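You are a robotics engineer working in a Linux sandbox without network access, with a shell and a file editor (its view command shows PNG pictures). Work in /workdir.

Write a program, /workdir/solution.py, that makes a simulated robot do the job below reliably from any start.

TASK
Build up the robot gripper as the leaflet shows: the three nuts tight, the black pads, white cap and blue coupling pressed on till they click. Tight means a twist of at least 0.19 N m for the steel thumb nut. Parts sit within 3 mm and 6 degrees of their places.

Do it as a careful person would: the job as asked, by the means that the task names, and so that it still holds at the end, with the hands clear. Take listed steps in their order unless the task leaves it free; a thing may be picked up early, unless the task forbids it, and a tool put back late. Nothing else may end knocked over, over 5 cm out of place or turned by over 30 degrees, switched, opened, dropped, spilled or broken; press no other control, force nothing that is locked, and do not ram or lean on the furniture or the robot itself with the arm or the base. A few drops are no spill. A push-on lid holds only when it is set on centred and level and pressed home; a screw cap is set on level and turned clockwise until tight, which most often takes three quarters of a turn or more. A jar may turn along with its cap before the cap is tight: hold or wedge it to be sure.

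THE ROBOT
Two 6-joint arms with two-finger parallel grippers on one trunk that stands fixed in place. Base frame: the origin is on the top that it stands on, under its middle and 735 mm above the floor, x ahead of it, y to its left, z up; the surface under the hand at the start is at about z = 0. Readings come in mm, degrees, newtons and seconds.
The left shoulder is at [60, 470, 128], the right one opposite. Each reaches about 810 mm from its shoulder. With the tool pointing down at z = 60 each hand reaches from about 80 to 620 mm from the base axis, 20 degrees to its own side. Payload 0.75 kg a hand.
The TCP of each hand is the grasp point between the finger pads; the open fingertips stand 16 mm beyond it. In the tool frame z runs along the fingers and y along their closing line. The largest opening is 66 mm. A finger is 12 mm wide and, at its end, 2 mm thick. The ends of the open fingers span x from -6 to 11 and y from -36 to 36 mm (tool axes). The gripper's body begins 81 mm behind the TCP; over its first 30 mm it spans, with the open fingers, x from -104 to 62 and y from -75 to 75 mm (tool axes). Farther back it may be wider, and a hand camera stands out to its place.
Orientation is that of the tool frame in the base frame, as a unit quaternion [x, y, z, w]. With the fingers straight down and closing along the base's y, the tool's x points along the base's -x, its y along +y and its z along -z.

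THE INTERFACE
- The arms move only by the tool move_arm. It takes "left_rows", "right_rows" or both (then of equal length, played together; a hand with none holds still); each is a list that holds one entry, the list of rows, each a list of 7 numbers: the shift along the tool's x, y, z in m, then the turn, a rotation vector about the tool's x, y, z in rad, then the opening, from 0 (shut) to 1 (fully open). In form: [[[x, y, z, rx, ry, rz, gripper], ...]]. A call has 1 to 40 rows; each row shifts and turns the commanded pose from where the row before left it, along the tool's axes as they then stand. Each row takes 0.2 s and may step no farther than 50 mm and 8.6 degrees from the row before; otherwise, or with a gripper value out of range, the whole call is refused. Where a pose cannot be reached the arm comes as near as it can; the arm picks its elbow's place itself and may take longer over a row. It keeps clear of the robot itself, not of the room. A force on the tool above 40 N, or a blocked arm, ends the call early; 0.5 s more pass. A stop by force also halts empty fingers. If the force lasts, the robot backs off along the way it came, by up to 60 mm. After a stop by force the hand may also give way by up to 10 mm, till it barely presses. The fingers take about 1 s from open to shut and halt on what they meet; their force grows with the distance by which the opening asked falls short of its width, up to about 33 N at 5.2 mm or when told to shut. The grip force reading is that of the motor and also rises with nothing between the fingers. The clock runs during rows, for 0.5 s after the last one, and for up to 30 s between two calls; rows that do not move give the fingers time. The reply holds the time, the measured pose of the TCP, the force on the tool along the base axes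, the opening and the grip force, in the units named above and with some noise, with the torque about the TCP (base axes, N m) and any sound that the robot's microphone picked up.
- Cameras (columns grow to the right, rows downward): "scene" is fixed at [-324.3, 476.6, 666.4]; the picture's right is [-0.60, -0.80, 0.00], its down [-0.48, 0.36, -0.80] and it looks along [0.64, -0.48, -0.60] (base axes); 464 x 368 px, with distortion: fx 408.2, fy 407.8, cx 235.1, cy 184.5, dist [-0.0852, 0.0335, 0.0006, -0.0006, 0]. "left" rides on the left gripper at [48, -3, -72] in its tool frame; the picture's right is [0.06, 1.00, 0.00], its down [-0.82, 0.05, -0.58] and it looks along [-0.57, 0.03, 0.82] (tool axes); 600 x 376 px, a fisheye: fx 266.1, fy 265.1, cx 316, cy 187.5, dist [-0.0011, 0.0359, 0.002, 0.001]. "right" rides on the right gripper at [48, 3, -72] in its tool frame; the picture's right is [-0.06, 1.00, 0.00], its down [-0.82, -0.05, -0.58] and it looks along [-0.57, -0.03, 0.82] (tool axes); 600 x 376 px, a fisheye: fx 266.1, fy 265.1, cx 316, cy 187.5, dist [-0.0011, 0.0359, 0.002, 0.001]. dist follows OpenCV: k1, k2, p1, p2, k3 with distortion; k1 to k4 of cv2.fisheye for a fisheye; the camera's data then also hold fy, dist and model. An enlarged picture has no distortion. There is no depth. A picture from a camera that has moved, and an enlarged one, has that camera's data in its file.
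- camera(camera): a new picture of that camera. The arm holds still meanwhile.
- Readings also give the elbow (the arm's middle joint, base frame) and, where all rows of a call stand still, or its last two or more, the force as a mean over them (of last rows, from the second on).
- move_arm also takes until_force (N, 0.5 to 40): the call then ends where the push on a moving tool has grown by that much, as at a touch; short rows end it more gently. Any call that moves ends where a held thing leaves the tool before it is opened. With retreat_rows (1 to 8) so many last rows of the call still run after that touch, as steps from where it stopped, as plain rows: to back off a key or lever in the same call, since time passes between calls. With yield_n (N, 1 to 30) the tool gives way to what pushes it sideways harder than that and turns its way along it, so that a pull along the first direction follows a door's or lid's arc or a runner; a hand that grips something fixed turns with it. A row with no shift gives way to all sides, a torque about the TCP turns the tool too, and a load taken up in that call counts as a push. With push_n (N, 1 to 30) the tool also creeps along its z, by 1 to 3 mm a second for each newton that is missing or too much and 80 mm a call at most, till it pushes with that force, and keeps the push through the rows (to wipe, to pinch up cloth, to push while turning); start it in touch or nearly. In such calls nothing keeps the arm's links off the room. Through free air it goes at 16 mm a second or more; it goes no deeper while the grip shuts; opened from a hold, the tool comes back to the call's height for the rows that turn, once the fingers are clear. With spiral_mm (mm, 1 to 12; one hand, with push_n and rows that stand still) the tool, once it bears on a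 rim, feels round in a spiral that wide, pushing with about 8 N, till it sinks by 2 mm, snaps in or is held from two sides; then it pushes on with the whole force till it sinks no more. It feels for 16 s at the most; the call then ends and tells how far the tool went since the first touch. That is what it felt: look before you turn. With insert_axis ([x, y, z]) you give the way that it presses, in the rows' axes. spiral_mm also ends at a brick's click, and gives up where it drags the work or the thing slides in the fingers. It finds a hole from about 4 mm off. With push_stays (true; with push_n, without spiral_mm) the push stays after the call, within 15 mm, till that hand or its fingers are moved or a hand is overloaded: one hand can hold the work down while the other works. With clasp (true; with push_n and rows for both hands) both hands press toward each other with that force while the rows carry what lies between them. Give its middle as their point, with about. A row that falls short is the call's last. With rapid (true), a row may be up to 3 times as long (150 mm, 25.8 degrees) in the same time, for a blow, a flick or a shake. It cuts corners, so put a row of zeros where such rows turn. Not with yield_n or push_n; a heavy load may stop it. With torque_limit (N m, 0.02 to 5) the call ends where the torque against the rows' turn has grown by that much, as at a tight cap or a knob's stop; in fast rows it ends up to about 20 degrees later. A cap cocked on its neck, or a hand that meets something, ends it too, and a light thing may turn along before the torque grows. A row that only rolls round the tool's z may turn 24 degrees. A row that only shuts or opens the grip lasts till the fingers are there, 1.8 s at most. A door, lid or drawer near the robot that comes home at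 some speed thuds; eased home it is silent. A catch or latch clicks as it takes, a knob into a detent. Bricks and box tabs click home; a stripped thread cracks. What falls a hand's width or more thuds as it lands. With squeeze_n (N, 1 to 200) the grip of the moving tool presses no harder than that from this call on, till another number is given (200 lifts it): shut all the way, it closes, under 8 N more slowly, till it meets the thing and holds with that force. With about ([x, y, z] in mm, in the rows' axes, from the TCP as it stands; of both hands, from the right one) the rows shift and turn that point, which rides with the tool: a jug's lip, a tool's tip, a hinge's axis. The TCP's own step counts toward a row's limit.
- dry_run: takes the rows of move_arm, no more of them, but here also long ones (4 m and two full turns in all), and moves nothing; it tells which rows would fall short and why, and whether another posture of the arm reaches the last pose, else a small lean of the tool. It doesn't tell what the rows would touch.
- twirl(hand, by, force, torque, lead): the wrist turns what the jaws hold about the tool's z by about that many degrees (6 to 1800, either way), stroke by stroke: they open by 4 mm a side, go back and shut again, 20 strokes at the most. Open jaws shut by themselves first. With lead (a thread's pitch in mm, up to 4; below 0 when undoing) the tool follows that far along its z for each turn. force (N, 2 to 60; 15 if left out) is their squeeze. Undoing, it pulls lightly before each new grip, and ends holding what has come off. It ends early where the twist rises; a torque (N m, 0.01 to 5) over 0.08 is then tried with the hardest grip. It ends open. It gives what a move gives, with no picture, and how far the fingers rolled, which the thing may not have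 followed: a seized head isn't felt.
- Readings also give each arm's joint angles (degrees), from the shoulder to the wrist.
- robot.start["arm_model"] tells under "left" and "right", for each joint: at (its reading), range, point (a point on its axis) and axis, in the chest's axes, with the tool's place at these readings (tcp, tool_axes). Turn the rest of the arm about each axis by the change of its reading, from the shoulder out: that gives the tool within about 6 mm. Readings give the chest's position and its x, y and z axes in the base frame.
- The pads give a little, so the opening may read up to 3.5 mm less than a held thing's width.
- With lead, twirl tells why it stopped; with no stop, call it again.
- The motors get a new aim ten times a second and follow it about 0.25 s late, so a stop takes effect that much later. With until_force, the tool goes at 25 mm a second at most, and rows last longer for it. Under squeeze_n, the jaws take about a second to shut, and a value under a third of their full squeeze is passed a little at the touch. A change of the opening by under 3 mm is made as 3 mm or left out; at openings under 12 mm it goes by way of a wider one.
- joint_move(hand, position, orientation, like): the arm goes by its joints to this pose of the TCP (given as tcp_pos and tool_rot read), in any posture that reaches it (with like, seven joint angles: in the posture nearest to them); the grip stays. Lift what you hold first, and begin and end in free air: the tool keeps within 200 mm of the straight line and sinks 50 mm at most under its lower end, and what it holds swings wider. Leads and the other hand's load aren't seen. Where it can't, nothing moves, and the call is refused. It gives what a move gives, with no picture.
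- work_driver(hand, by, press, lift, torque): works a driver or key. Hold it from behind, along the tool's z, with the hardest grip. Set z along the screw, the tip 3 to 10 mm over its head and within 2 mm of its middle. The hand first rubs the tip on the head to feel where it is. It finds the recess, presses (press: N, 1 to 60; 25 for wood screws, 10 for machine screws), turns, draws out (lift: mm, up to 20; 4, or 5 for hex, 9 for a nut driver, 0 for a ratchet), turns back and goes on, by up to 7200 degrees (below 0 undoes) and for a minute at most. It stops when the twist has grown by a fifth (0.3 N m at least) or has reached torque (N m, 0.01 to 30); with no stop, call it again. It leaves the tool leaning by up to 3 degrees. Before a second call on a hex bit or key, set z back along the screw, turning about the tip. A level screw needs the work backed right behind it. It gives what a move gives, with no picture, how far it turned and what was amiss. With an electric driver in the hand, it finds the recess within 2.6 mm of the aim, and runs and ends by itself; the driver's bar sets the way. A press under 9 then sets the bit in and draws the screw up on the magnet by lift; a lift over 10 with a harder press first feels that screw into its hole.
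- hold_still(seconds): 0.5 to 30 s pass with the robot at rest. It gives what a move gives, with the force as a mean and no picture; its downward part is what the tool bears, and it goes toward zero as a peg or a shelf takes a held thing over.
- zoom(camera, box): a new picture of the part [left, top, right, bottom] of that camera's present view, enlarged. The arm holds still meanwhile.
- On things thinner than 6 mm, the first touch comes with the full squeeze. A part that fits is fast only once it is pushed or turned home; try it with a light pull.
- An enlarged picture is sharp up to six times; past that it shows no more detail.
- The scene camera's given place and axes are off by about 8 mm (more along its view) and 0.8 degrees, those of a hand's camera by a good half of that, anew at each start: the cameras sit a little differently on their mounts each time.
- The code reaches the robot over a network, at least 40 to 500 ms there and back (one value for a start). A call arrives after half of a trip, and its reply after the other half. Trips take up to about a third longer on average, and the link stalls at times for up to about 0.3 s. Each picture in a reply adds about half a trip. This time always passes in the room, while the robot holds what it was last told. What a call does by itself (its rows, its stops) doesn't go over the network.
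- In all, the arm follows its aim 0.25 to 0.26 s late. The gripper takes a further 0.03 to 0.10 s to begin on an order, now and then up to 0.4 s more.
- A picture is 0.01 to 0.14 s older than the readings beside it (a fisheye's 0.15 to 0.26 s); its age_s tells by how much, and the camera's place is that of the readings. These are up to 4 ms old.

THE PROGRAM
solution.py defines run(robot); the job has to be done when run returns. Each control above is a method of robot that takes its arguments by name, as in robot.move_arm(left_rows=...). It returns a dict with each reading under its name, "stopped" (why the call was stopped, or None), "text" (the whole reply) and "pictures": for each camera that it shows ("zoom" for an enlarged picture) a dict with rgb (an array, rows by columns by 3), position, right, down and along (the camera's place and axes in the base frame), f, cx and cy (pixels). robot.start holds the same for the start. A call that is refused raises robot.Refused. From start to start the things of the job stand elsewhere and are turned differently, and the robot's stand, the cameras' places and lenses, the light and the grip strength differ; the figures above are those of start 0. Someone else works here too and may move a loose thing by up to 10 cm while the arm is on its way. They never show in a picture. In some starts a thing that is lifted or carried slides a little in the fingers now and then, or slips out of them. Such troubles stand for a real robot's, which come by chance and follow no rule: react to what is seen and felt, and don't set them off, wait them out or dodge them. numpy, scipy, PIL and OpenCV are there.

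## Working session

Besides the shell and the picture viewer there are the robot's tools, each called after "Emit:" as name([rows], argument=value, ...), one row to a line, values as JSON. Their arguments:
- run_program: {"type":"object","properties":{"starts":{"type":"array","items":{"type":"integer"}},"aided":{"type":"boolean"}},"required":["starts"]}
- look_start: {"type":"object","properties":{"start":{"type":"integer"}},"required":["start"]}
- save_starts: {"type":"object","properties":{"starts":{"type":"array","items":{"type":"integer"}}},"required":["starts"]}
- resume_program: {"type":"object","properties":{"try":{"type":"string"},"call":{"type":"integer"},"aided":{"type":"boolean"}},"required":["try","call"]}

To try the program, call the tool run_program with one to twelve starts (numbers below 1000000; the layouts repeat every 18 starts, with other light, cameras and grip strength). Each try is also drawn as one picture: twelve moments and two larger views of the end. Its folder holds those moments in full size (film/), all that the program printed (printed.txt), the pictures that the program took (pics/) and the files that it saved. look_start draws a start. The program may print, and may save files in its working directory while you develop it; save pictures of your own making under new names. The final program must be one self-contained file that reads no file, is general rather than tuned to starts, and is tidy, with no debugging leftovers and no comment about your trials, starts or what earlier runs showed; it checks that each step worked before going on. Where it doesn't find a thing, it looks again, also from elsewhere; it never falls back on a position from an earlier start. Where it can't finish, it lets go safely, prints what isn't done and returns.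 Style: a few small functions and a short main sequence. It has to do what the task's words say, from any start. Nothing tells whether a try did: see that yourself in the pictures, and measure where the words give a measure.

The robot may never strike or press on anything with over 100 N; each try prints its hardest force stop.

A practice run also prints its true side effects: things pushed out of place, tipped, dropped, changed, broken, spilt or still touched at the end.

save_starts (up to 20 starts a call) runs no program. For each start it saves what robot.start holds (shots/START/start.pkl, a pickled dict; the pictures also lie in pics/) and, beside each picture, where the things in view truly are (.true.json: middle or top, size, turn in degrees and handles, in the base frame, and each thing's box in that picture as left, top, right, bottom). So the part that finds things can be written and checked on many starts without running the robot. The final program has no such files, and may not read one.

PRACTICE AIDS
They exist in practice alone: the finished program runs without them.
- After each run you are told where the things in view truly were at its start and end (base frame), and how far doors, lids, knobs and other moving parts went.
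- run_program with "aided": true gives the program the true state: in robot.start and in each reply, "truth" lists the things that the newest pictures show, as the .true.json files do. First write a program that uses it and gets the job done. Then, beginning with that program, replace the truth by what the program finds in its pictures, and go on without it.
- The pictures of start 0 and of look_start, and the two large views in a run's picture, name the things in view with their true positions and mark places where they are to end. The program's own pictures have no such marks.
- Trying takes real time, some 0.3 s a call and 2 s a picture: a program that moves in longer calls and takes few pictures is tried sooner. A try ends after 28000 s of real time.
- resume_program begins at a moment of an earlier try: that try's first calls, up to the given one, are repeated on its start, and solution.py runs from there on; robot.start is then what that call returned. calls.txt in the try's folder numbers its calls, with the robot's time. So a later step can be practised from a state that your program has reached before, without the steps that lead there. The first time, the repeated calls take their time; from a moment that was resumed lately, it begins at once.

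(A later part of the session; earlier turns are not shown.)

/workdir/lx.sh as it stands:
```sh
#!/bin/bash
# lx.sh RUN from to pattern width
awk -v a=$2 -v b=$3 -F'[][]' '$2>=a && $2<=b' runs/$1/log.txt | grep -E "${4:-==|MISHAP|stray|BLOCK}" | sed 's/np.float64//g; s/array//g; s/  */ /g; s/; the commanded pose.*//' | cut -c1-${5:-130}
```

Emit:
run_program(starts=[66,67,68,69,70,71,72,73,74,75,76,77])

```text
start 66: the program ran to its end; ended at 2225 s after 1144 calls; force stops 1, the hardest at 44 N; side effects: none; picture: runs/039_start66/film.png
truly, at the start (base frame, mm): base jaw middle [281.0, 109.0, 24.0], turned 43.0 degrees; brass dowel middle [363.0, -258.0, 11.0], turned 133.0 degrees; gripper finger middle [74.0, 268.0, 8.0], turned 172.0 degrees; base jaw middle [180.0, 12.0, 24.0], turned -85.0 degrees; brass dowel middle [308.0, -328.0, 11.0], turned 156.0 degrees; gripper finger middle [157.0, 89.0, 8.0], turned -114.0 degrees; base jaw middle [271.0, 284.0, 24.0], turned -105.0 degrees; brass dowel middle [118.0, -36.0, 11.0], turned -163.0 degrees; gripper finger middle [326.0, 211.0, 8.0], turned 73.0 degrees; ejector spring middle [337.0, -110.0, 13.0], turned -45.0 degrees; ejector star middle [397.0, 98.0, 4.0], turned 70.0 degrees; steel thumb nut middle [139.0, -281.0, 8.0], turned 39.0 degrees; grip pad middle [391.0, -184.0, 8.0], turned -17.0 degrees; steel thumb nut middle [490.0, -236.0, 8.0], turned 82.0 degrees; grip pad middle [437.0, -114.0, 8.0], turned 91.0 degrees; steel thumb nut middle [394.0, -121.0, 8.0], turned 160.0 degrees
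truly, at the end (base frame, mm): base jaw middle [258.0, 27.0, 70.0], turned 120.0 degrees; brass dowel middle [328.0, -20.0, 66.0], turned 119.0 degrees; gripper finger middle [332.0, -20.0, 73.0], turned 1.0 degrees; base jaw middle [258.0, -67.0, 70.0], turned -120.0 degrees; brass dowel middle [264.0, -57.0, 66.0], turned -174.0 degrees; gripper finger middle [262.0, -61.0, 73.0], turned -120.0 degrees; base jaw middle [339.0, -20.0, 70.0], turned -1.0 degrees; brass dowel middle [264.0, 17.0, 66.0], turned -144.0 degrees; gripper finger middle [262.0, 21.0, 73.0], turned 120.0 degrees; ejector spring middle [285.0, -21.0, 71.0], turned 47.0 degrees; ejector star middle [289.0, -27.0, 88.0], turned 29.0 degrees; steel thumb nut middle [252.0, 37.0, 85.0], turned 25.0 degrees; grip pad middle [311.0, -20.0, 91.0], turned -31.0 degrees; steel thumb nut middle [252.0, -77.0, 85.0], turned 118.0 degrees; grip pad middle [272.0, -43.0, 91.0], turned -164.0 degrees; steel thumb nut middle [351.0, -20.0, 85.0], turned 158.0 degrees
The gripper is built up.

start 67: the program ran to its end; ended at 2111 s after 1082 calls; force stops 0; side effects: none; picture: runs/039_start67/film.png
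truly, at the start (base frame, mm): base jaw middle [56.0, 77.0, 24.0], turned 175.0 degrees; brass dowel middle [425.0, -283.0, 11.0], turned 95.0 degrees; gripper finger middle [188.0, 312.0, 8.0], turned -166.0 degrees; base jaw middle [313.0, 141.0, 24.0], turned 158.0 degrees; brass dowel middle [178.0, 64.0, 11.0], turned -31.0 degrees; gripper finger middle [297.0, 73.0, 8.0], turned 19.0 degrees; base jaw middle [438.0, 128.0, 24.0], turned -94.0 degrees; brass dowel middle [149.0, -279.0, 11.0], turned 10.0 degrees; gripper finger middle [407.0, 19.0, 8.0], turned -160.0 degrees; ejector spring middle [325.0, -423.0, 13.0], turned -91.0 degrees; ejector star middle [458.0, 268.0, 4.0], turned 50.0 degrees; steel thumb nut middle [547.0, -309.0, 8.0], turned 80.0 degrees; grip pad middle [445.0, -214.0, 8.0], turned -31.0 degrees; steel thumb nut middle [311.0, -127.0, 8.0], turned -111.0 degrees; grip pad middle [376.0, -400.0, 8.0], turned -106.0 degrees; steel thumb nut middle [406.0, -47.0, 8.0], turned -106.0 degrees
truly, at the end (base frame, mm): base jaw middle [258.0, -67.0, 70.0], turned -121.0 degrees; brass dowel middle [264.0, -57.0, 66.0], turned 123.0 degrees; gripper finger middle [261.0, 21.0, 73.0], turned 121.0 degrees; base jaw middle [258.0, 27.0, 70.0], turned 121.0 degrees; brass dowel middle [263.0, 17.0, 66.0], turned -31.0 degrees; gripper finger middle [262.0, -61.0, 73.0], turned -119.0 degrees; base jaw middle [339.0, -20.0, 70.0], turned 0.0 degrees; brass dowel middle [328.0, -20.0, 66.0], turned -37.0 degrees; gripper finger middle [332.0, -20.0, 73.0], turned 0.0 degrees; ejector spring middle [286.0, -21.0, 71.0], turned -54.0 degrees; ejector star middle [277.0, -20.0, 88.0], turned -90.0 degrees; steel thumb nut middle [252.0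, 37.0, 85.0], turned -131.0 degrees; grip pad middle [311.0, -20.0, 91.0], turned -30.0 degrees; steel thumb nut middle [252.0, -77.0, 85.0], turned 8.0 degrees; grip pad middle [272.0, 3.0, 91.0], turned -65.0 degrees; steel thumb nut middle [351.0, -20.0, 85.0], turned -78.0 degrees
The gripper is built up.

start 68: the program ran to its end; ended at 2455 s after 1157 calls; force stops 0; side effects: none; picture: runs/039_start68/film.png
truly, at the start (base frame, mm): base jaw middle [182.0, -41.0, 24.0], turned -46.0 degrees; brass dowel middle [458.0, 13.0, 11.0], turned -7.0 degrees; gripper finger middle [336.0, 188.0, 8.0], turned 89.0 degrees; base jaw middle [193.0, 232.0, 24.0], turned -32.0 degrees; brass dowel middle [396.0, -179.0, 11.0], turned -140.0 degrees; gripper finger middle [188.0, 316.0, 8.0], turned -139.0 degrees; base jaw middle [237.0, 115.0, 24.0], turned 118.0 degrees; brass dowel middle [63.0, -153.0, 11.0], turned 144.0 degrees; gripper finger middle [330.0, 115.0, 8.0], turned 11.0 degrees; ejector spring middle [478.0, -38.0, 13.0], turned 46.0 degrees; ejector star middle [436.0, 90.0, 4.0], turned -17.0 degrees; steel thumb nut middle [271.0, -376.0, 8.0], turned -120.0 degrees; grip pad middle [404.0, 69.0, 8.0], turned 34.0 degrees; steel thumb nut middle [164.0, -240.0, 8.0], turned 179.0 degrees; grip pad middle [168.0, 60.0, 8.0], turned 70.0 degrees; steel thumb nut middle [236.0, -121.0, 8.0], turned -34.0 degrees
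truly, at the end (base frame, mm): base jaw middle [258.0, -67.0, 70.0], turned -120.0 degrees; brass dowel middle [264.0, 17.0, 66.0], turned -22.0 degrees; gripper finger middle [261.0, 21.0, 73.0], turned 120.0 degrees; base jaw middle [339.0, -20.0, 70.0], turned -1.0 degrees; brass dowel middle [328.0, -20.0, 66.0], turned -171.0 degrees; gripper finger middle [261.0, -61.0, 73.0], turned -120.0 degrees; base jaw middle [258.0, 27.0, 70.0], turned 120.0 degrees; brass dowel middle [264.0, -57.0, 66.0], turned 112.0 degrees; gripper finger middle [332.0, -20.0, 73.0], turned 0.0 degrees; ejector spring middle [285.0, -21.0, 71.0], turned 76.0 degrees; ejector star middle [277.0, -20.0, 88.0], turned -91.0 degrees; steel thumb nut middle [252.0, -77.0, 85.0], turned -106.0 degrees; grip pad middle [311.0, -20.0, 91.0], turned -45.0 degrees; steel thumb nut middle [351.0, -20.0, 85.0], turned 165.0 degrees; grip pad middle [272.0, -43.0, 91.0], turned 60.0 degrees; steel thumb nut middle [252.0, 37.0, 85.0], turned -38.0 degrees
The gripper is built up.

start 69: the program ran to its end; ended at 2423 s after 1160 calls; force stops 0; side effects: none; picture: runs/039_start69/film.png
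truly, at the start (base frame, mm): base jaw middle [147.0, -77.0, 24.0], turned -86.0 degrees; brass dowel middle [227.0, 196.0, 11.0], turned 20.0 degrees; gripper finger middle [138.0, 356.0, 8.0], turned 163.0 degrees; base jaw middle [85.0, 281.0, 24.0], turned -124.0 degrees; brass dowel middle [236.0, -342.0, 11.0], turned -164.0 degrees; gripper finger middle [263.0, 219.0, 8.0], turned 90.0 degrees; base jaw middle [116.0, 48.0, 24.0], turned 7.0 degrees; brass dowel middle [266.0, -87.0, 11.0], turned -42.0 degrees; gripper finger middle [61.0, 110.0, 8.0], turned 30.0 degrees; ejector spring middle [383.0, -100.0, 13.0], turned 149.0 degrees; ejector star middle [346.0, 240.0, 4.0], turned 131.0 degrees; steel thumb nut middle [416.0, -215.0, 8.0], turned 118.0 degrees; grip pad middle [442.0, 162.0, 8.0], turned -88.0 degrees; steel thumb nut middle [395.0, 112.0, 8.0], turned 74.0 degrees; grip pad middle [414.0, -154.0, 8.0], turned 166.0 degrees; steel thumb nut middle [355.0, -40.0, 8.0], turned 71.0 degrees
truly, at the end (base frame, mm): base jaw middle [258.0, -17.0, 70.0], turned -119.0 degrees; brass dowel middle [263.0, 67.0, 66.0], turned 20.0 degrees; gripper finger middle [262.0, -11.0, 73.0], turned -119.0 degrees; base jaw middle [339.0, 30.0, 70.0], turned 0.0 degrees; brass dowel middle [328.0, 30.0, 66.0], turned 15.0 degrees; gripper finger middle [261.0, 71.0, 73.0], turned 122.0 degrees; base jaw middle [258.0, 77.0, 70.0], turned 120.0 degrees; brass dowel middle [263.0, -7.0, 66.0], turned -40.0 degrees; gripper finger middle [332.0, 30.0, 73.0], turned 1.0 degrees; ejector spring middle [285.0, 29.0, 71.0], turned 157.0 degrees; ejector star middle [289.0, 36.0, 88.0], turned 149.0 degrees; steel thumb nut middle [252.0, -27.0, 85.0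], turned 132.0 degrees; grip pad middle [272.0, 7.0, 91.0], turned -151.0 degrees; steel thumb nut middle [351.0, 30.0, 85.0], turned 44.0 degrees; grip pad middle [311.0, 29.0, 91.0], turned -63.0 degrees; steel thumb nut middle [252.0, 87.0, 85.0], turned 22.0 degrees
The gripper is built up.

start 70: the program ran to its end; ended at 2231 s after 1140 calls; force stops 0; side effects: none; picture: runs/039_start70/film.png
truly, at the start (base frame, mm): base jaw middle [294.0, 226.0, 24.0], turned -156.0 degrees; brass dowel middle [153.0, -49.0, 11.0], turned 53.0 degrees; gripper finger middle [273.0, -121.0, 8.0], turned -28.0 degrees; base jaw middle [409.0, 229.0, 24.0], turned 118.0 degrees; brass dowel middle [440.0, -182.0, 11.0], turned -153.0 degrees; gripper finger middle [366.0, -144.0, 8.0], turned 116.0 degrees; base jaw middle [413.0, 104.0, 24.0], turned 150.0 degrees; brass dowel middle [186.0, -66.0, 11.0], turned 71.0 degrees; gripper finger middle [208.0, 80.0, 8.0], turned 132.0 degrees; ejector spring middle [98.0, -168.0, 13.0], turned -49.0 degrees; ejector star middle [70.0, 296.0, 4.0], turned -83.0 degrees; steel thumb nut middle [452.0, -251.0, 8.0], turned 116.0 degrees; grip pad middle [404.0, -63.0, 8.0], turned -56.0 degrees; steel thumb nut middle [88.0, -254.0, 8.0], turned -128.0 degrees; grip pad middle [136.0, 4.0, 8.0], turned -103.0 degrees; steel thumb nut middle [336.0, -344.0, 8.0], turned 32.0 degrees
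truly, at the end (base frame, mm): base jaw middle [258.0, -67.0, 70.0], turned -121.0 degrees; brass dowel middle [264.0, 17.0, 66.0], turned 67.0 degrees; gripper finger middle [262.0, -61.0, 73.0], turned -121.0 degrees; base jaw middle [339.0, -20.0, 70.0], turned 1.0 degrees; brass dowel middle [264.0, -57.0, 66.0], turned -139.0 degrees; gripper finger middle [332.0, -20.0, 73.0], turned 1.0 degrees; base jaw middle [258.0, 26.0, 70.0], turned 120.0 degrees; brass dowel middle [328.0, -20.0, 66.0], turned 57.0 degrees; gripper finger middle [262.0, 21.0, 73.0], turned 121.0 degrees; ejector spring middle [285.0, -21.0, 71.0], turned -79.0 degrees; ejector star middle [289.0, -14.0, 88.0], turned 151.0 degrees; steel thumb nut middle [351.0, -20.0, 85.0], turned 157.0 degrees; grip pad middle [273.0, -43.0, 91.0], turned -125.0 degrees; steel thumb nut middle [252.0, 37.0, 85.0], turned -146.0 degrees; grip pad middle [311.0, -21.0, 91.0], turned -179.0 degrees; steel thumb nut middle [252.0, -77.0, 85.0], turned 46.0 degrees
The gripper is built up.

start 71: the program ran to its end; ended at 2206 s after 1064 calls; force stops 0; side effects: none; picture: runs/039_start71/film.png
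truly, at the start (base frame, mm): base jaw middle [332.0, 303.0, 24.0], turned -4.0 degrees; brass dowel middle [271.0, -121.0, 11.0], turned -139.0 degrees; gripper finger middle [205.0, 131.0, 8.0], turned 103.0 degrees; base jaw middle [93.0, -13.0, 24.0], turned -71.0 degrees; brass dowel middle [399.0, -302.0, 11.0], turned -96.0 degrees; gripper finger middle [390.0, 55.0, 8.0], turned 151.0 degrees; base jaw middle [165.0, 35.0, 24.0], turned 176.0 degrees; brass dowel middle [390.0, -246.0, 11.0], turned -76.0 degrees; gripper finger middle [208.0, 301.0, 8.0], turned -147.0 degrees; ejector spring middle [190.0, -65.0, 13.0], turned -17.0 degrees; ejector star middle [346.0, 174.0, 4.0], turned 9.0 degrees; steel thumb nut middle [430.0, -135.0, 8.0], turned 12.0 degrees; grip pad middle [471.0, -348.0, 8.0], turned -106.0 degrees; steel thumb nut middle [140.0, -126.0, 8.0], turned 12.0 degrees; grip pad middle [274.0, -352.0, 8.0], turned 122.0 degrees; steel thumb nut middle [49.0, -291.0, 8.0], turned -21.0 degrees
truly, at the end (base frame, mm): base jaw middle [339.0, -20.0, 70.0], turned -1.0 degrees; brass dowel middle [328.0, -20.0, 66.0], turned 177.0 degrees; gripper finger middle [262.0, -61.0, 73.0], turned -120.0 degrees; base jaw middle [258.0, -67.0, 70.0], turned -121.0 degrees; brass dowel middle [264.0, 17.0, 66.0], turned -22.0 degrees; gripper finger middle [261.0, 20.0, 73.0], turned 119.0 degrees; base jaw middle [258.0, 26.0, 70.0], turned 120.0 degrees; brass dowel middle [264.0, -57.0, 66.0], turned -45.0 degrees; gripper finger middle [332.0, -20.0, 73.0], turned -1.0 degrees; ejector spring middle [284.0, -21.0, 71.0], turned -151.0 degrees; ejector star middle [277.0, -20.0, 88.0], turned -90.0 degrees; steel thumb nut middle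 [252.0, 37.0, 85.0], turned 24.0 degrees; grip pad middle [272.0, -43.0, 91.0], turned -146.0 degrees; steel thumb nut middle [351.0, -20.0, 85.0], turned -26.0 degrees; grip pad middle [311.0, -20.0, 91.0], turned -33.0 degrees; steel thumb nut middle [252.0, -77.0, 85.0], turned -69.0 degrees
The gripper is built up.

start 72: the program ran to its end; ended at 2140 s after 1131 calls; force stops 0; side effects: none; picture: runs/039_start72/film.png
truly, at the start (base frame, mm): base jaw middle [220.0, 97.0, 24.0], turned 54.0 degrees; brass dowel middle [421.0, 1.0, 11.0], turned -7.0 degrees; gripper finger middle [338.0, 81.0, 8.0], turned 155.0 degrees; base jaw middle [118.0, 67.0, 24.0], turned 112.0 degrees; brass dowel middle [414.0, -269.0, 11.0], turned 69.0 degrees; gripper finger middle [134.0, 195.0, 8.0], turned 8.0 degrees; base jaw middle [123.0, 291.0, 24.0], turned 121.0 degrees; brass dowel middle [401.0, -82.0, 11.0], turned -19.0 degrees; gripper finger middle [289.0, 229.0, 8.0], turned -119.0 degrees; ejector spring middle [406.0, 132.0, 13.0], turned 19.0 degrees; ejector star middle [482.0, 225.0, 4.0], turned 20.0 degrees; steel thumb nut middle [342.0, -416.0, 8.0], turned 156.0 degrees; grip pad middle [432.0, -189.0, 8.0], turned 59.0 degrees; steel thumb nut middle [448.0, -361.0, 8.0], turned 74.0 degrees; grip pad middle [351.0, -350.0, 8.0], turned -129.0 degrees; steel thumb nut middle [343.0, -165.0, 8.0], turned 56.0 degrees
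truly, at the end (base frame, mm): base jaw middle [339.0, -20.0, 70.0], turned 1.0 degrees; brass dowel middle [328.0, -20.0, 66.0], turned 24.0 degrees; gripper finger middle [262.0, -61.0, 73.0], turned -120.0 degrees; base jaw middle [258.0, 26.0, 70.0], turned 120.0 degrees; brass dowel middle [264.0, -57.0, 66.0], turned 99.0 degrees; gripper finger middle [332.0, -20.0, 73.0], turned 0.0 degrees; base jaw middle [258.0, -67.0, 70.0], turned -120.0 degrees; brass dowel middle [264.0, 17.0, 66.0], turned 43.0 degrees; gripper finger middle [261.0, 20.0, 73.0], turned 119.0 degrees; ejector spring middle [284.0, -19.0, 71.0], turned 153.0 degrees; ejector star middle [277.0, -20.0, 88.0], turned -90.0 degrees; steel thumb nut middle [252.0, 37.0, 85.0], turned -167.0 degrees; grip pad middle [311.0, -20.0, 91.0], turned -35.0 degrees; steel thumb nut middle [252.0, -78.0, 85.0], turned 112.0 degrees; grip pad middle [272.0, 2.0, 91.0], turned -66.0 degrees; steel thumb nut middle [351.0, -20.0, 85.0], turned 58.0 degrees
The gripper is built up.

start 73: the program ran to its end; ended at 1957 s after 1005 calls; force stops 0; side effects: none; picture: runs/039_start73/film.png
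truly, at the start (base frame, mm): base jaw middle [374.0, 139.0, 24.0], turned 76.0 degrees; brass dowel middle [416.0, -14.0, 11.0], turned 96.0 degrees; gripper finger middle [328.0, 226.0, 8.0], turned 81.0 degrees; base jaw middle [195.0, 94.0, 24.0], turned -116.0 degrees; brass dowel middle [290.0, 85.0, 11.0], turned -114.0 degrees; gripper finger middle [221.0, 199.0, 8.0], turned 132.0 degrees; base jaw middle [79.0, 256.0, 24.0], turned 28.0 degrees; brass dowel middle [260.0, -126.0, 11.0], turned 5.0 degrees; gripper finger middle [168.0, 299.0, 8.0], turned 1.0 degrees; ejector spring middle [354.0, 46.0, 13.0], turned -131.0 degrees; ejector star middle [429.0, 311.0, 4.0], turned -175.0 degrees; steel thumb nut middle [475.0, -195.0, 8.0], turned 110.0 degrees; grip pad middle [358.0, -191.0, 8.0], turned 89.0 degrees; steel thumb nut middle [449.0, -309.0, 8.0], turned -88.0 degrees; grip pad middle [199.0, -336.0, 8.0], turned 121.0 degrees; steel thumb nut middle [183.0, -70.0, 8.0], turned 154.0 degrees
truly, at the end (base frame, mm): base jaw middle [258.0, 27.0, 70.0], turned 120.0 degrees; brass dowel middle [328.0, -20.0, 66.0], turned 82.0 degrees; gripper finger middle [332.0, -20.0, 73.0], turned -1.0 degrees; base jaw middle [339.0, -20.0, 70.0], turned -1.0 degrees; brass dowel middle [263.0, 17.0, 66.0], turned 108.0 degrees; gripper finger middle [261.0, 20.0, 73.0], turned 120.0 degrees; base jaw middle [258.0, -67.0, 70.0], turned -120.0 degrees; brass dowel middle [264.0, -57.0, 66.0], turned -12.0 degrees; gripper finger middle [262.0, -61.0, 73.0], turned -121.0 degrees; ejector spring middle [285.0, -20.0, 71.0], turned -84.0 degrees; ejector star middle [289.0, -27.0, 88.0], turned 30.0 degrees; steel thumb nut middle [351.0,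 -20.0, 85.0], turned 94.0 degrees; grip pad middle [311.0, -20.0, 91.0], turned -176.0 degrees; steel thumb nut middle [252.0, -77.0, 85.0], turned -75.0 degrees; grip pad middle [272.0, 2.0, 91.0], turned 150.0 degrees; steel thumb nut middle [252.0, 37.0, 85.0], turned -148.0 degrees
The gripper is built up.

start 74: the program ran to its end; ended at 2210 s after 1175 calls; force stops 0; side effects: none; picture: runs/039_start74/film.png
truly, at the start (base frame, mm): base jaw middle [117.0, -180.0, 24.0], turned 150.0 degrees; brass dowel middle [175.0, -256.0, 11.0], turned 19.0 degrees; gripper finger middle [399.0, 49.0, 8.0], turned -106.0 degrees; base jaw middle [155.0, -19.0, 24.0], turned -124.0 degrees; brass dowel middle [323.0, -151.0, 11.0], turned 109.0 degrees; gripper finger middle [171.0, -109.0, 8.0], turned 179.0 degrees; base jaw middle [165.0, 225.0, 24.0], turned 161.0 degrees; brass dowel middle [404.0, -359.0, 11.0], turned 76.0 degrees; gripper finger middle [480.0, 293.0, 8.0], turned -109.0 degrees; ejector spring middle [373.0, -25.0, 13.0], turned -98.0 degrees; ejector star middle [364.0, 242.0, 4.0], turned 131.0 degrees; steel thumb nut middle [369.0, -303.0, 8.0], turned -85.0 degrees; grip pad middle [324.0, 99.0, 8.0], turned -146.0 degrees; steel thumb nut middle [438.0, -268.0, 8.0], turned 176.0 degrees; grip pad middle [381.0, -238.0, 8.0], turned 89.0 degrees; steel thumb nut middle [328.0, -384.0, 8.0], turned 148.0 degrees
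truly, at the end (base frame, mm): base jaw middle [339.0, -20.0, 70.0], turned -1.0 degrees; brass dowel middle [263.0, 17.0, 66.0], turned 65.0 degrees; gripper finger middle [261.0, 20.0, 73.0], turned 118.0 degrees; base jaw middle [258.0, -67.0, 70.0], turned -121.0 degrees; brass dowel middle [328.0, -20.0, 66.0], turned 77.0 degrees; gripper finger middle [261.0, -61.0, 73.0], turned -121.0 degrees; base jaw middle [258.0, 26.0, 70.0], turned 120.0 degrees; brass dowel middle [263.0, -58.0, 66.0], turned 119.0 degrees; gripper finger middle [332.0, -20.0, 73.0], turned -1.0 degrees; ejector spring middle [285.0, -20.0, 71.0], turned 35.0 degrees; ejector star middle [289.0, -27.0, 88.0], turned 30.0 degrees; steel thumb nut middle [252.0, 37.0, 85.0], turned -57.0 degrees; grip pad middle [272.0, -43.0, 91.0], turned 48.0 degrees; steel thumb nut middle [351.0, -20.0, 85.0], turned -171.0 degrees; grip pad middle [271.0, 2.0, 91.0], turned 150.0 degrees; steel thumb nut middle [252.0, -77.0, 85.0], turned 175.0 degrees
The gripper is built up.

start 75: the program ran to its end; ended at 1979 s after 1059 calls; force stops 0; side effects: none; picture: runs/039_start75/film.png
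truly, at the start (base frame, mm): base jaw middle [441.0, 113.0, 24.0], turned -62.0 degrees; brass dowel middle [455.0, -151.0, 11.0], turned -41.0 degrees; gripper finger middle [88.0, -123.0, 8.0], turned 17.0 degrees; base jaw middle [87.0, 160.0, 24.0], turned -94.0 degrees; brass dowel middle [341.0, -342.0, 11.0], turned 128.0 degrees; gripper finger middle [200.0, 139.0, 8.0], turned 70.0 degrees; base jaw middle [317.0, 247.0, 24.0], turned -124.0 degrees; brass dowel middle [240.0, -130.0, 11.0], turned 117.0 degrees; gripper finger middle [352.0, 173.0, 8.0], turned -86.0 degrees; ejector spring middle [289.0, -361.0, 13.0], turned 48.0 degrees; ejector star middle [392.0, -104.0, 4.0], turned -105.0 degrees; steel thumb nut middle [167.0, 22.0, 8.0], turned -153.0 degrees; grip pad middle [444.0, -363.0, 8.0], turned 129.0 degrees; steel thumb nut middle [333.0, -225.0, 8.0], turned -179.0 degrees; grip pad middle [474.0, -310.0, 8.0], turned -112.0 degrees; steel thumb nut middle [443.0, -210.0, 8.0], turned 44.0 degrees
truly, at the end (base frame, mm): base jaw middle [258.0, -67.0, 70.0], turned -121.0 degrees; brass dowel middle [264.0, 17.0, 66.0], turned 20.0 degrees; gripper finger middle [332.0, -21.0, 73.0], turned -1.0 degrees; base jaw middle [339.0, -20.0, 70.0], turned 0.0 degrees; brass dowel middle [328.0, -20.0, 66.0], turned 113.0 degrees; gripper finger middle [261.0, 20.0, 73.0], turned 118.0 degrees; base jaw middle [258.0, 26.0, 70.0], turned 120.0 degrees; brass dowel middle [264.0, -57.0, 66.0], turned 119.0 degrees; gripper finger middle [261.0, -61.0, 73.0], turned -121.0 degrees; ejector spring middle [285.0, -21.0, 71.0], turned 81.0 degrees; ejector star middle [277.0, -21.0, 88.0], turned -89.0 degrees; steel thumb nut middle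 [351.0, -20.0, 85.0], turned 175.0 degrees; grip pad middle [311.0, -20.0, 91.0], turned -21.0 degrees; steel thumb nut middle [252.0, -77.0, 85.0], turned 178.0 degrees; grip pad middle [272.0, -43.0, 91.0], turned -82.0 degrees; steel thumb nut middle [252.0, 37.0, 85.0], turned 72.0 degrees
The gripper is built up.

start 76: the program ran to its end; ended at 2748 s after 1170 calls; force stops 0; side effects: none; picture: runs/039_start76/film.png
truly, at the start (base frame, mm): base jaw middle [382.0, -40.0, 24.0], turned 63.0 degrees; brass dowel middle [399.0, -261.0, 11.0], turned -153.0 degrees; gripper finger middle [380.0, -132.0, 8.0], turned 21.0 degrees; base jaw middle [159.0, 97.0, 24.0], turned -41.0 degrees; brass dowel middle [284.0, -359.0, 11.0], turned 117.0 degrees; gripper finger middle [273.0, 240.0, 8.0], turned -91.0 degrees; base jaw middle [339.0, 228.0, 24.0], turned -23.0 degrees; brass dowel middle [189.0, -325.0, 11.0], turned 39.0 degrees; gripper finger middle [427.0, 147.0, 8.0], turned 100.0 degrees; ejector spring middle [348.0, -197.0, 13.0], turned 88.0 degrees; ejector star middle [318.0, 138.0, 4.0], turned -12.0 degrees; steel thumb nut middle [446.0, -151.0, 8.0], turned 96.0 degrees; grip pad middle [443.0, -63.0, 8.0], turned -27.0 degrees; steel thumb nut middle [259.0, -115.0, 8.0], turned -28.0 degrees; grip pad middle [439.0, 8.0, 8.0], turned 155.0 degrees; steel thumb nut middle [154.0, -253.0, 8.0], turned 0.0 degrees
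truly, at the end (base frame, mm): base jaw middle [258.0, -67.0, 70.0], turned -121.0 degrees; brass dowel middle [264.0, -57.0, 66.0], turned -127.0 degrees; gripper finger middle [333.0, -20.0, 73.0], turned -2.0 degrees; base jaw middle [258.0, 27.0, 70.0], turned 119.0 degrees; brass dowel middle [263.0, 17.0, 66.0], turned -171.0 degrees; gripper finger middle [261.0, -61.0, 73.0], turned -121.0 degrees; base jaw middle [339.0, -20.0, 70.0], turned -1.0 degrees; brass dowel middle [328.0, -20.0, 66.0], turned 8.0 degrees; gripper finger middle [261.0, 21.0, 73.0], turned 119.0 degrees; ejector spring middle [284.0, -21.0, 71.0], turned 101.0 degrees; ejector star middle [277.0, -20.0, 88.0], turned -91.0 degrees; steel thumb nut middle [351.0, -20.0, 85.0], turned 96.0 degrees; grip pad middle [272.0, -43.0, 91.0], turned -163.0 degrees; steel thumb nut middle [252.0, -77.0, 85.0], turned -45.0 degrees; grip pad middle [271.0, 2.0, 91.0], turned 103.0 degrees; steel thumb nut middle [252.0, 37.0, 85.0], turned -19.0 degrees
The gripper is built up.

start 77: the program ran to its end; ended at 2211 s after 1105 calls; force stops 0; side effects: none; picture: runs/039_start77/film.png
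truly, at the start (base frame, mm): base jaw middle [142.0, 28.0, 24.0], turned 176.0 degrees; brass dowel middle [384.0, -291.0, 11.0], turned 96.0 degrees; gripper finger middle [92.0, 180.0, 8.0], turned -68.0 degrees; base jaw middle [369.0, 75.0, 24.0], turned 7.0 degrees; brass dowel middle [428.0, -84.0, 11.0], turned 178.0 degrees; gripper finger middle [305.0, 195.0, 8.0], turned -176.0 degrees; base jaw middle [361.0, 254.0, 24.0], turned -34.0 degrees; brass dowel middle [184.0, -128.0, 11.0], turned -149.0 degrees; gripper finger middle [263.0, 271.0, 8.0], turned 163.0 degrees; ejector spring middle [224.0, 139.0, 13.0], turned 137.0 degrees; ejector star middle [397.0, 153.0, 4.0], turned 3.0 degrees; steel thumb nut middle [110.0, -331.0, 8.0], turned -62.0 degrees; grip pad middle [190.0, -227.0, 8.0], turned -150.0 degrees; steel thumb nut middle [419.0, -37.0, 8.0], turned -50.0 degrees; grip pad middle [367.0, -190.0, 8.0], turned -18.0 degrees; steel thumb nut middle [333.0, -345.0, 8.0], turned 157.0 degrees
truly, at the end (base frame, mm): base jaw middle [258.0, 27.0, 70.0], turned 119.0 degrees; brass dowel middle [264.0, -58.0, 66.0], turned 127.0 degrees; gripper finger middle [332.0, -20.0, 73.0], turned 2.0 degrees; base jaw middle [339.0, -20.0, 70.0], turned -1.0 degrees; brass dowel middle [263.0, 17.0, 66.0], turned -124.0 degrees; gripper finger middle [261.0, 21.0, 73.0], turned 118.0 degrees; base jaw middle [258.0, -67.0, 70.0], turned -121.0 degrees; brass dowel middle [328.0, -20.0, 66.0], turned 151.0 degrees; gripper finger middle [262.0, -62.0, 73.0], turned -121.0 degrees; ejector spring middle [286.0, -21.0, 71.0], turned -8.0 degrees; ejector star middle [277.0, -20.0, 88.0], turned -90.0 degrees; steel thumb nut middle [252.0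, -77.0, 85.0], turned -91.0 degrees; grip pad middle [272.0, -43.0, 91.0], turned -138.0 degrees; steel thumb nut middle [351.0, -20.0, 85.0], turned -68.0 degrees; grip pad middle [311.0, -21.0, 91.0], turned -27.0 degrees; steel thumb nut middle [252.0, 37.0, 85.0], turned -178.0 degrees
The gripper is built up.
```

```bash
cd /workdir; cat > sum.sh <<'EOF'
#!/bin/bash
for r in "$@"; do f=$r/log.txt
echo "$(basename $r) snaps $(grep -c 'heard.*snap' $f) pops $(grep -c 'heard.*pop' $f) thud $(grep -c 'thud' $f) crack $(grep -c crack $f) blocked $(grep -c BLOCKED $f) detours $(grep -c '== .* None' $f) twists $(grep twist $f | sed 's/.*twist [0-9]* \[[^]]*\] //' | awk '$1>0.12{printf "%s ",$1}')"
grep -E "MISHAP|STOP" $f | cut -c1-110 | sed 's/^/      /'; done
EOF
chmod +x sum.sh; ./sum.sh runs/039_*; grep -h errors runs/039_*/log.txt | sed 's/  */ /g' | sed 's/.*errors \([a-z]*\) \[\([^]]*\)\] \[[^]]*\] /\1 /' | head -24 | cut -c1-100; ls runs/039_start66/film
```

```text
039_start66 snaps 5 pops 0 thud 0 crack 0 blocked 1 detours 1 twists 0.29 0.29 0.29 
      [376] MISHAP the part does not show under the fingers
      [914] STOP move_arm stopped in row 2 (right hand): the force on the tool passed its limit at 44 N (the reading
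      [914] MISHAP stopped in row 2 (right hand): the force on the tool passed its limit at 44 N (the readings are f
039_start67 snaps 5 pops 0 thud 0 crack 0 blocked 1 detours 3 twists 0.31 0.32 0.32 
      [257] MISHAP the part does not show under the fingers
039_start68 snaps 5 pops 0 thud 0 crack 0 blocked 0 detours 2 twists 0.3 0.3 0.27 0.31 
039_start69 snaps 5 pops 0 thud 0 crack 0 blocked 5 detours 2 twists 0.31 0.31 0.23 0.35 
039_start70 snaps 5 pops 0 thud 0 crack 0 blocked 0 detours 2 twists 0.24 0.3 0.3 0.23 0.25 0.36 
      [121] STOP move_arm stopped in row 1 (left hand): the held thing left the tool; the commanded pose is now the 
      [121] MISHAP stopped in row 1 (left hand): the held thing left the tool; the commanded pose is now the measure
039_start71 snaps 5 pops 0 thud 0 crack 0 blocked 0 detours 1 twists 0.2 0.29 0.3 0.29 
039_start72 snaps 5 pops 0 thud 0 crack 0 blocked 5 detours 1 twists 0.18 0.32 0.22 0.36 0.28 0.39 
039_start73 snaps 5 pops 0 thud 0 crack 0 blocked 2 detours 0 twists 0.29 0.29 0.32 
039_start74 snaps 5 pops 0 thud 0 crack 0 blocked 5 detours 1 twists 0.3 0.22 0.33 0.27 0.35 
      [302] STOP move_arm stopped in row 5 (left hand): the held thing left the tool; the commanded pose is now the 
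      [302] MISHAP stopped in row 5 (left hand): the held thing left the tool; the commanded pose is now the measure
039_start75 snaps 5 pops 0 thud 0 crack 0 blocked 1 detours 2 twists 0.31 0.24 0.29 0.22 0.29 
039_start76 snaps 5 pops 0 thud 0 crack 0 blocked 1 detours 5 twists 0.2 0.31 0.27 0.19 0.31 
039_start77 snaps 5 pops 0 thud 0 crack 0 blocked 2 detours 4 twists 0.29 0.24 0.33 0.29 
      [283] MISHAP the part does not show under the fingers
right [-0.14 -0.11 0.07 -0.02 -0.06 0.16] [0.26 0.18 0.17 0.07 0.08 0.05]
left [ 0. 0.19 0.08 -0.01 -0. 0.06] [0.35 0.37 0.27 0.09 0.09 0.06]
right [-0.02 -0.14 0.01 -0.03 -0. -0.01] [0.21 0.16 0.14 0.06 0.06 0.04]
left [ 0.12 0.14 -0.02 -0.04 0.04 -0.04] [0.28 0.31 0.24 0.07 0.05 0.03]
right [-0.03 -0.03 0.06 -0.02 -0.03 -0. ] [0.17 0.15 0.16 0.03 0.05 0.03]
left [ 0.24 0.21 -0.15 -0.06 0.06 -0.05] [0.45 0.36 0.37 0.04 0.05 0.06]
right [-0.08 -0.21 -0.11 -0.08 0.02 -0.07] [0.22 0.24 0.51 0.04 0.04 0.05]
left [ 0.06 0.24 0.15 -0.05 0.07 -0.13] [0.48 0.5 0.3 0.04 0.03 0.04]
right [ 0.13 -0.09 0.02 -0.06 0.01 -0. ] [0.23 0.25 0.18 0.05 0.06 0.03]
left [ 0.08 0.31 0.19 -0.05 0.04 -0.07] [0.45 0.45 0.23 0.04 0.05 0.03]
right [ 0.05 -0.18 -0.1 -0.01 -0.03 -0.01] [0.2 0.21 0.17 0.08 0.07 0.05]
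left [ 0.02 0.28 -0.01 -0.08 0.06 -0.08] [0.34 0.33 0.32 0.08 0.06 0.03]
right [-0.23 -0.02 0.03 -0.03 -0.01 -0.05] [0.23 0.21 0.15 0.09 0.09 0.05]
left [ 0.19 0.05 0.18 -0.03 0.09 -0.09] [0.4 0.44 0.26 0.1 0.07 0.04]
right [-0.02 -0.08 0.02 -0.03 -0.06 -0.01] [0.22 0.26 0.3 0.07 0.07 0.04]
left [ 0.01 0.19 -0.01 -0.07 0.04 -0.07] [0.39 0.33 0.21 0.08 0.05 0.04]
right [-0.09 -0.12 -0.07 -0.11 -0.09 0.02] [0.25 0.23 0.18 0.13 0.1 0.07]
left [ 0.19 0.02 0.24 -0.01 0.06 -0.01] [0.52 0.37 0.24 0.11 0.12 0.06]
right [-0.11 -0.19 0.04 -0.05 -0.06 0.01] [0.2 0.17 0.16 0.05 0.06 0.05]
left [ 0.28 0.06 -0.04 -0.06 0.02 -0.02] [0.31 0.32 0.2 0.05 0.03 0.05]
right [-0.07 -0.1 -0.07 -0.03 -0.04 0.05] [0.3 0.23 0.15 0.05 0.04 0.04]
left [ 0.05 0.19 0.13 -0.04 0.03 0. ] [0.48 0.35 0.23 0.07 0.04 0.03]
right [-0.05 -0.12 -0.04 -0.03 -0.02 0.03] [0.21 0.2 0.15 0.03 0.03 0.04]
left [-0.07 0.03 0.24 -0.04 0.01 -0.03] [0.55 0.36 0.2 0.03 0.03 0.04]
00_0s.png
01_55s.png
02_112s.png
03_200s.png
04_320s.png
05_518s.png
06_792s.png
07_1040s.png
08_1294s.png
09_1523s.png
10_1875s.png
11_2225s.png
```

View /workdir/runs/039_start66/film.png

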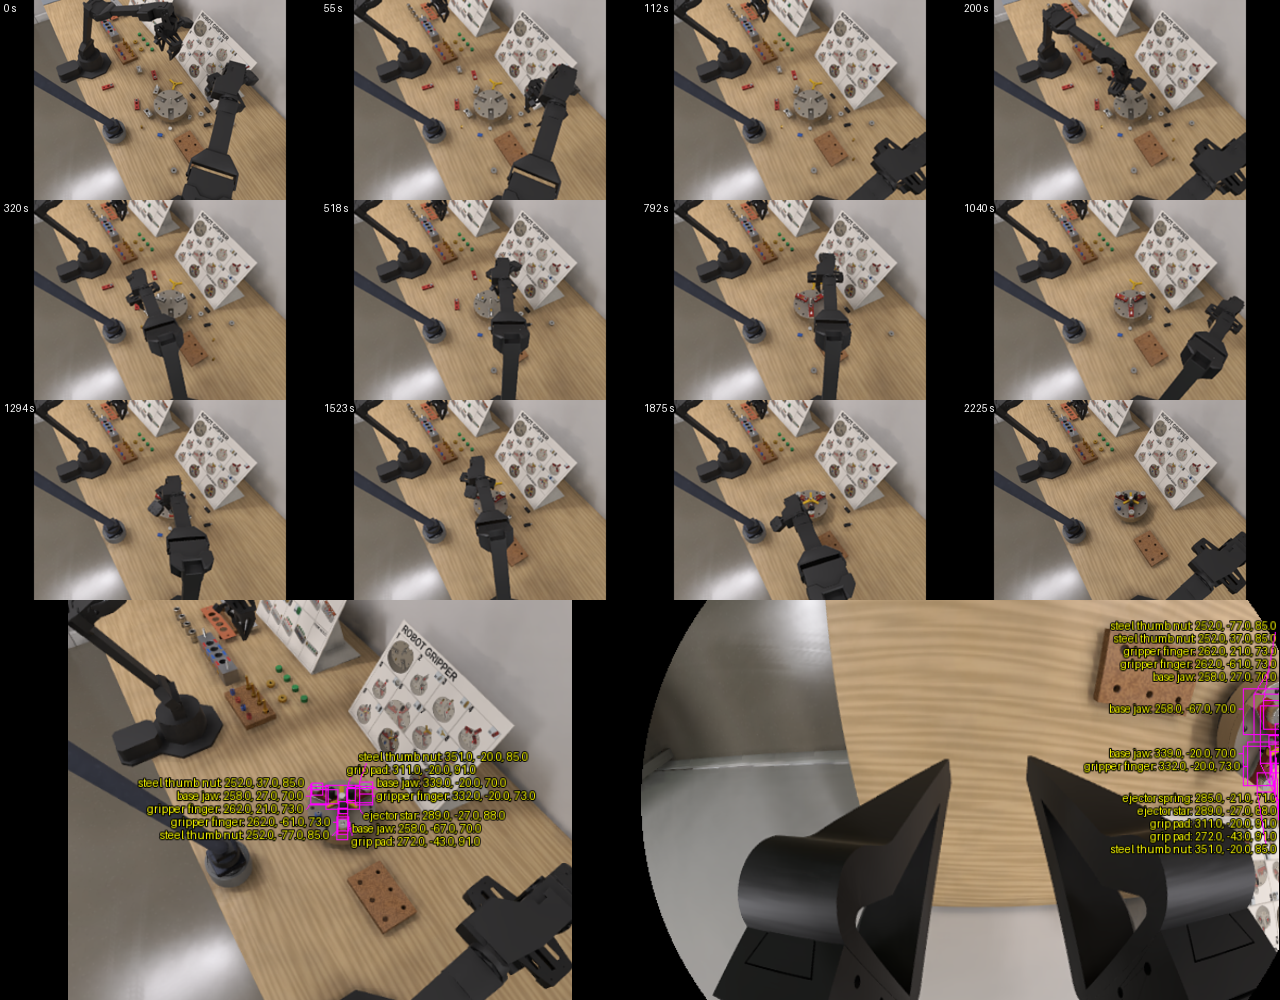

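```bash
cd /workdir; cp -r src src_bak9; ./lx.sh 039_start66 880 935 "." 150 | grep -v patch | head -70; for s in 69 72 74; do ./lx.sh 039_start$s 72 2000 "==|BLOCK" 60 | grep -B1 BLOCK | tr '\n' ';'; echo; done
```

```text
[880] closer 0.88 [ 1. -0.36 -0. 0.16 0.12 -0.23] z 1.2 up [0. 0. 1.]
[881] reach [-0.49 -0.08 -0.58] 0.29
[883] shut 8.8 of 10 27.9 off [ 2.41 -0.55 0.49]
[885] held [(([-0.76, 0.02, -0.04, 0.18, 1.34, -0.09]), 0.9), (([-0.73, 0.01, -0.31, 0.11, 2.14, -0.14]), 0.9)]
[885] CHECKPOINT 13h t 1712.2 1692.0 cpu 168 mem 219 06:10:20
[887] reach [ 0.77 -1.29 2.86] 0.31
[888] held [(([-0.03, -0.03, -0.09, 0.11, 0.5 , -0.2 ]), 0.89), (([ 0.51, -0.04, -0.47, 0.24, -0.23, -0.16]), 0.86)]
[889] body [ 0.08 -0.61 0.3 -0.11 0.05 0.2 ] 0.83
[889] off [-0.26 -0.96 12.75 -0.12 -0.32 0.1 ]
[890] reach [ 0.94 -0.15 0.68] 0.27
[891] reach [-0.86 -0.51 0.73] 0.45
[892] reach [-0.27 1.77 -0.02] 0.21
[893] reach [-0.14 -0.04 0.45] 0.24
[894] held [(([ 0.41, -0.02, -0.1 , 0.09, -0.92, -0.03]), 0.88), (([ 0.64, -0.03, -0.56, 0.12, -0.49, -0.01]), 0.87)]
[895] body [ 0.28 0.27 0.26 -0.09 0.05 0.01] 0.82
[895] off [-0.14 0.23 4.41 0.18 0.97 -0.2 ]
[896] lower 15.6 [-0.71 0.21 15.38 0.25 0.91] [-1.0, 2.3, 1.5] False
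[897] lower 11.6 [-0.48 -0.05 11.59 0.2 0.92] [0.8, -1.1, 2.6] False
[898] lower 7.6 [-0.9 -0.04 8.54 0.27 0.79] [-1.9, 2.5, 2.1] False
[899] lower 3.6 [-0.95 0.06 4.33 0.27 0.79] [-1.0, 1.8, 3.6] False
[900] lower -1.5 [-0.73 -0.22 0.05 0.19 0.83] [2.0, -2.2, 9.0] False
[900] CHECKPOINT 13i t 1734.5 1692.0 cpu 170 mem 219 06:11:02
[903] body [-0.39 -0.07 0.46 -0.18 0.04 0.03] 0.84
[903] inspect [ 0. -0.15 0.5 0.16 -0.52 -0.58] 0.87 0.92 31
[903] record spring [ 0.1 -0.48 -0. -0. 0. 0. ] 0.68
[903] record yellow star [-0.38 -0.22 0.01 0. -0. -0.45] 0.89
[903] CHECKPOINT 14 t 1737.9 1692.0 cpu 171 mem 219 06:11:09
[903] == blue coupling blue coupling right 135 [ 181.57 -112.49 7.86]
[906] seen 0.79 [ 180.24 -112.83 8.82] right cost 123 g10 w16 take 50 tilt 30 open 12 put 63 tilt 60 open 12
[908] reach [-0.65 -0.75 -0.36] 0.13
[909] closer 0.89 [-0.56 -0.08 0.52 -0.15 -0.02 -0.27] z 0.6 up [-0. -0. 1.]
[910] reach [-0.78 -1.02 0.54] 0.23
[911] reach [-0.72 -0.45 -0.87] 0.16
[914] STOP move_arm stopped in row 2 (right hand): the force on the tool passed its limit at 44 N (the readings are from after the stop)
[914] MISHAP stopped in row 2 (right hand): the force on the tool passed its limit at 44 N (the readings are from after the stop)
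[919] == blue coupling blue coupling right 137 [ 180.24 -112.83 8.82]
[921] seen 0.81 [ 180.56 -112.59 8.86] right cost 137 g27 w16 take 46 tilt 33 open 12 put 64 tilt 60 open 12
[924] reach [-0.24 -1.29 -1.82] 0.46
[925] closer 0.71 [ 0.19 0.54 0.77 -0.02 0.06 0.03] z 0.5 up [-0.17 -0.2 0.97]
[926] reach [-0.21 -1.33 -1.17] 0.49
[927] reach [-0.63 -1.13 -0.87] 0.35
[928] reach [-0.29 -0.2 -0.24] 0.16
[930] shut 15.0 of 16 27.7 off [ 0.06 0.62 -0.02]
[932] held [(([ 0.08, 0.26, 0.1 , -0.06, 0.67, -0.02]), 0.71), (([ 0.41, 0.22, -0.35, -0.05, 1.08, -0.08]), 0.76)]
[932] CHECKPOINT 14h t 1750.1 1815.3 cpu 190 mem 219 06:12:54
[934] reach [ 1.17 -0.05 -0.17] 0.29
[935] held [(([ 0.51, 0.05, -0.62, -0.03, 0.04, 0.02]), 0.81), (([ 0.56, 0.05, -0.72, -0.03, 0.01, 0. ]), 0.81)]
[208] == brass dowel brass dowel 1 right 39 [ 242.77 -341. 1;[234] BLOCKED [0. 0.];--;[909] == blue coupling blue coupling right 83 [ 342.41 -147.;[937] BLOCKED [0. 0.];--;[1000] == black pad black pad 2 right 88 [ 377.93 -323.73 6.;[1029] BLOCKED [0. 0.];[1039] BLOCKED [-0.2 0.35];--;[1107] == black pad black pad 1 right 79 [ 90. -200. 8.15];[1133] BLOCKED [0. 0.];
[119] == base jaw base jaw 3 left 57 [121.69 292.33 22.47];[139] BLOCKED [0. 0.];--;[813] == spring spring left 10 [405.81 133.95 11.98];[839] BLOCKED [0. 0.];[853] BLOCKED [0. 0.4];[863] BLOCKED [0. 0.8];--;[985] == black pad black pad 2 right 82 [ 351.25 -349.37 7.9;[1022] BLOCKED [0. 0.];
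[100] == base jaw base jaw 2 left 30 [160.62 226.95 24.18];[129] BLOCKED [0. 0.];--;[183] == brass dowel brass dowel 3 right 22 [ 405.12 -356.96;[204] BLOCKED [0. 0.];--;[897] == yellow star yellow star left 6 [353.04 239.62 3.77];[926] BLOCKED [0. 0.];--;[1009] == black pad black pad 3 left 79 [318.52 100.55 7.93];[1048] BLOCKED [0. 0.];[1061] BLOCKED [-0.2 -0.35];
```

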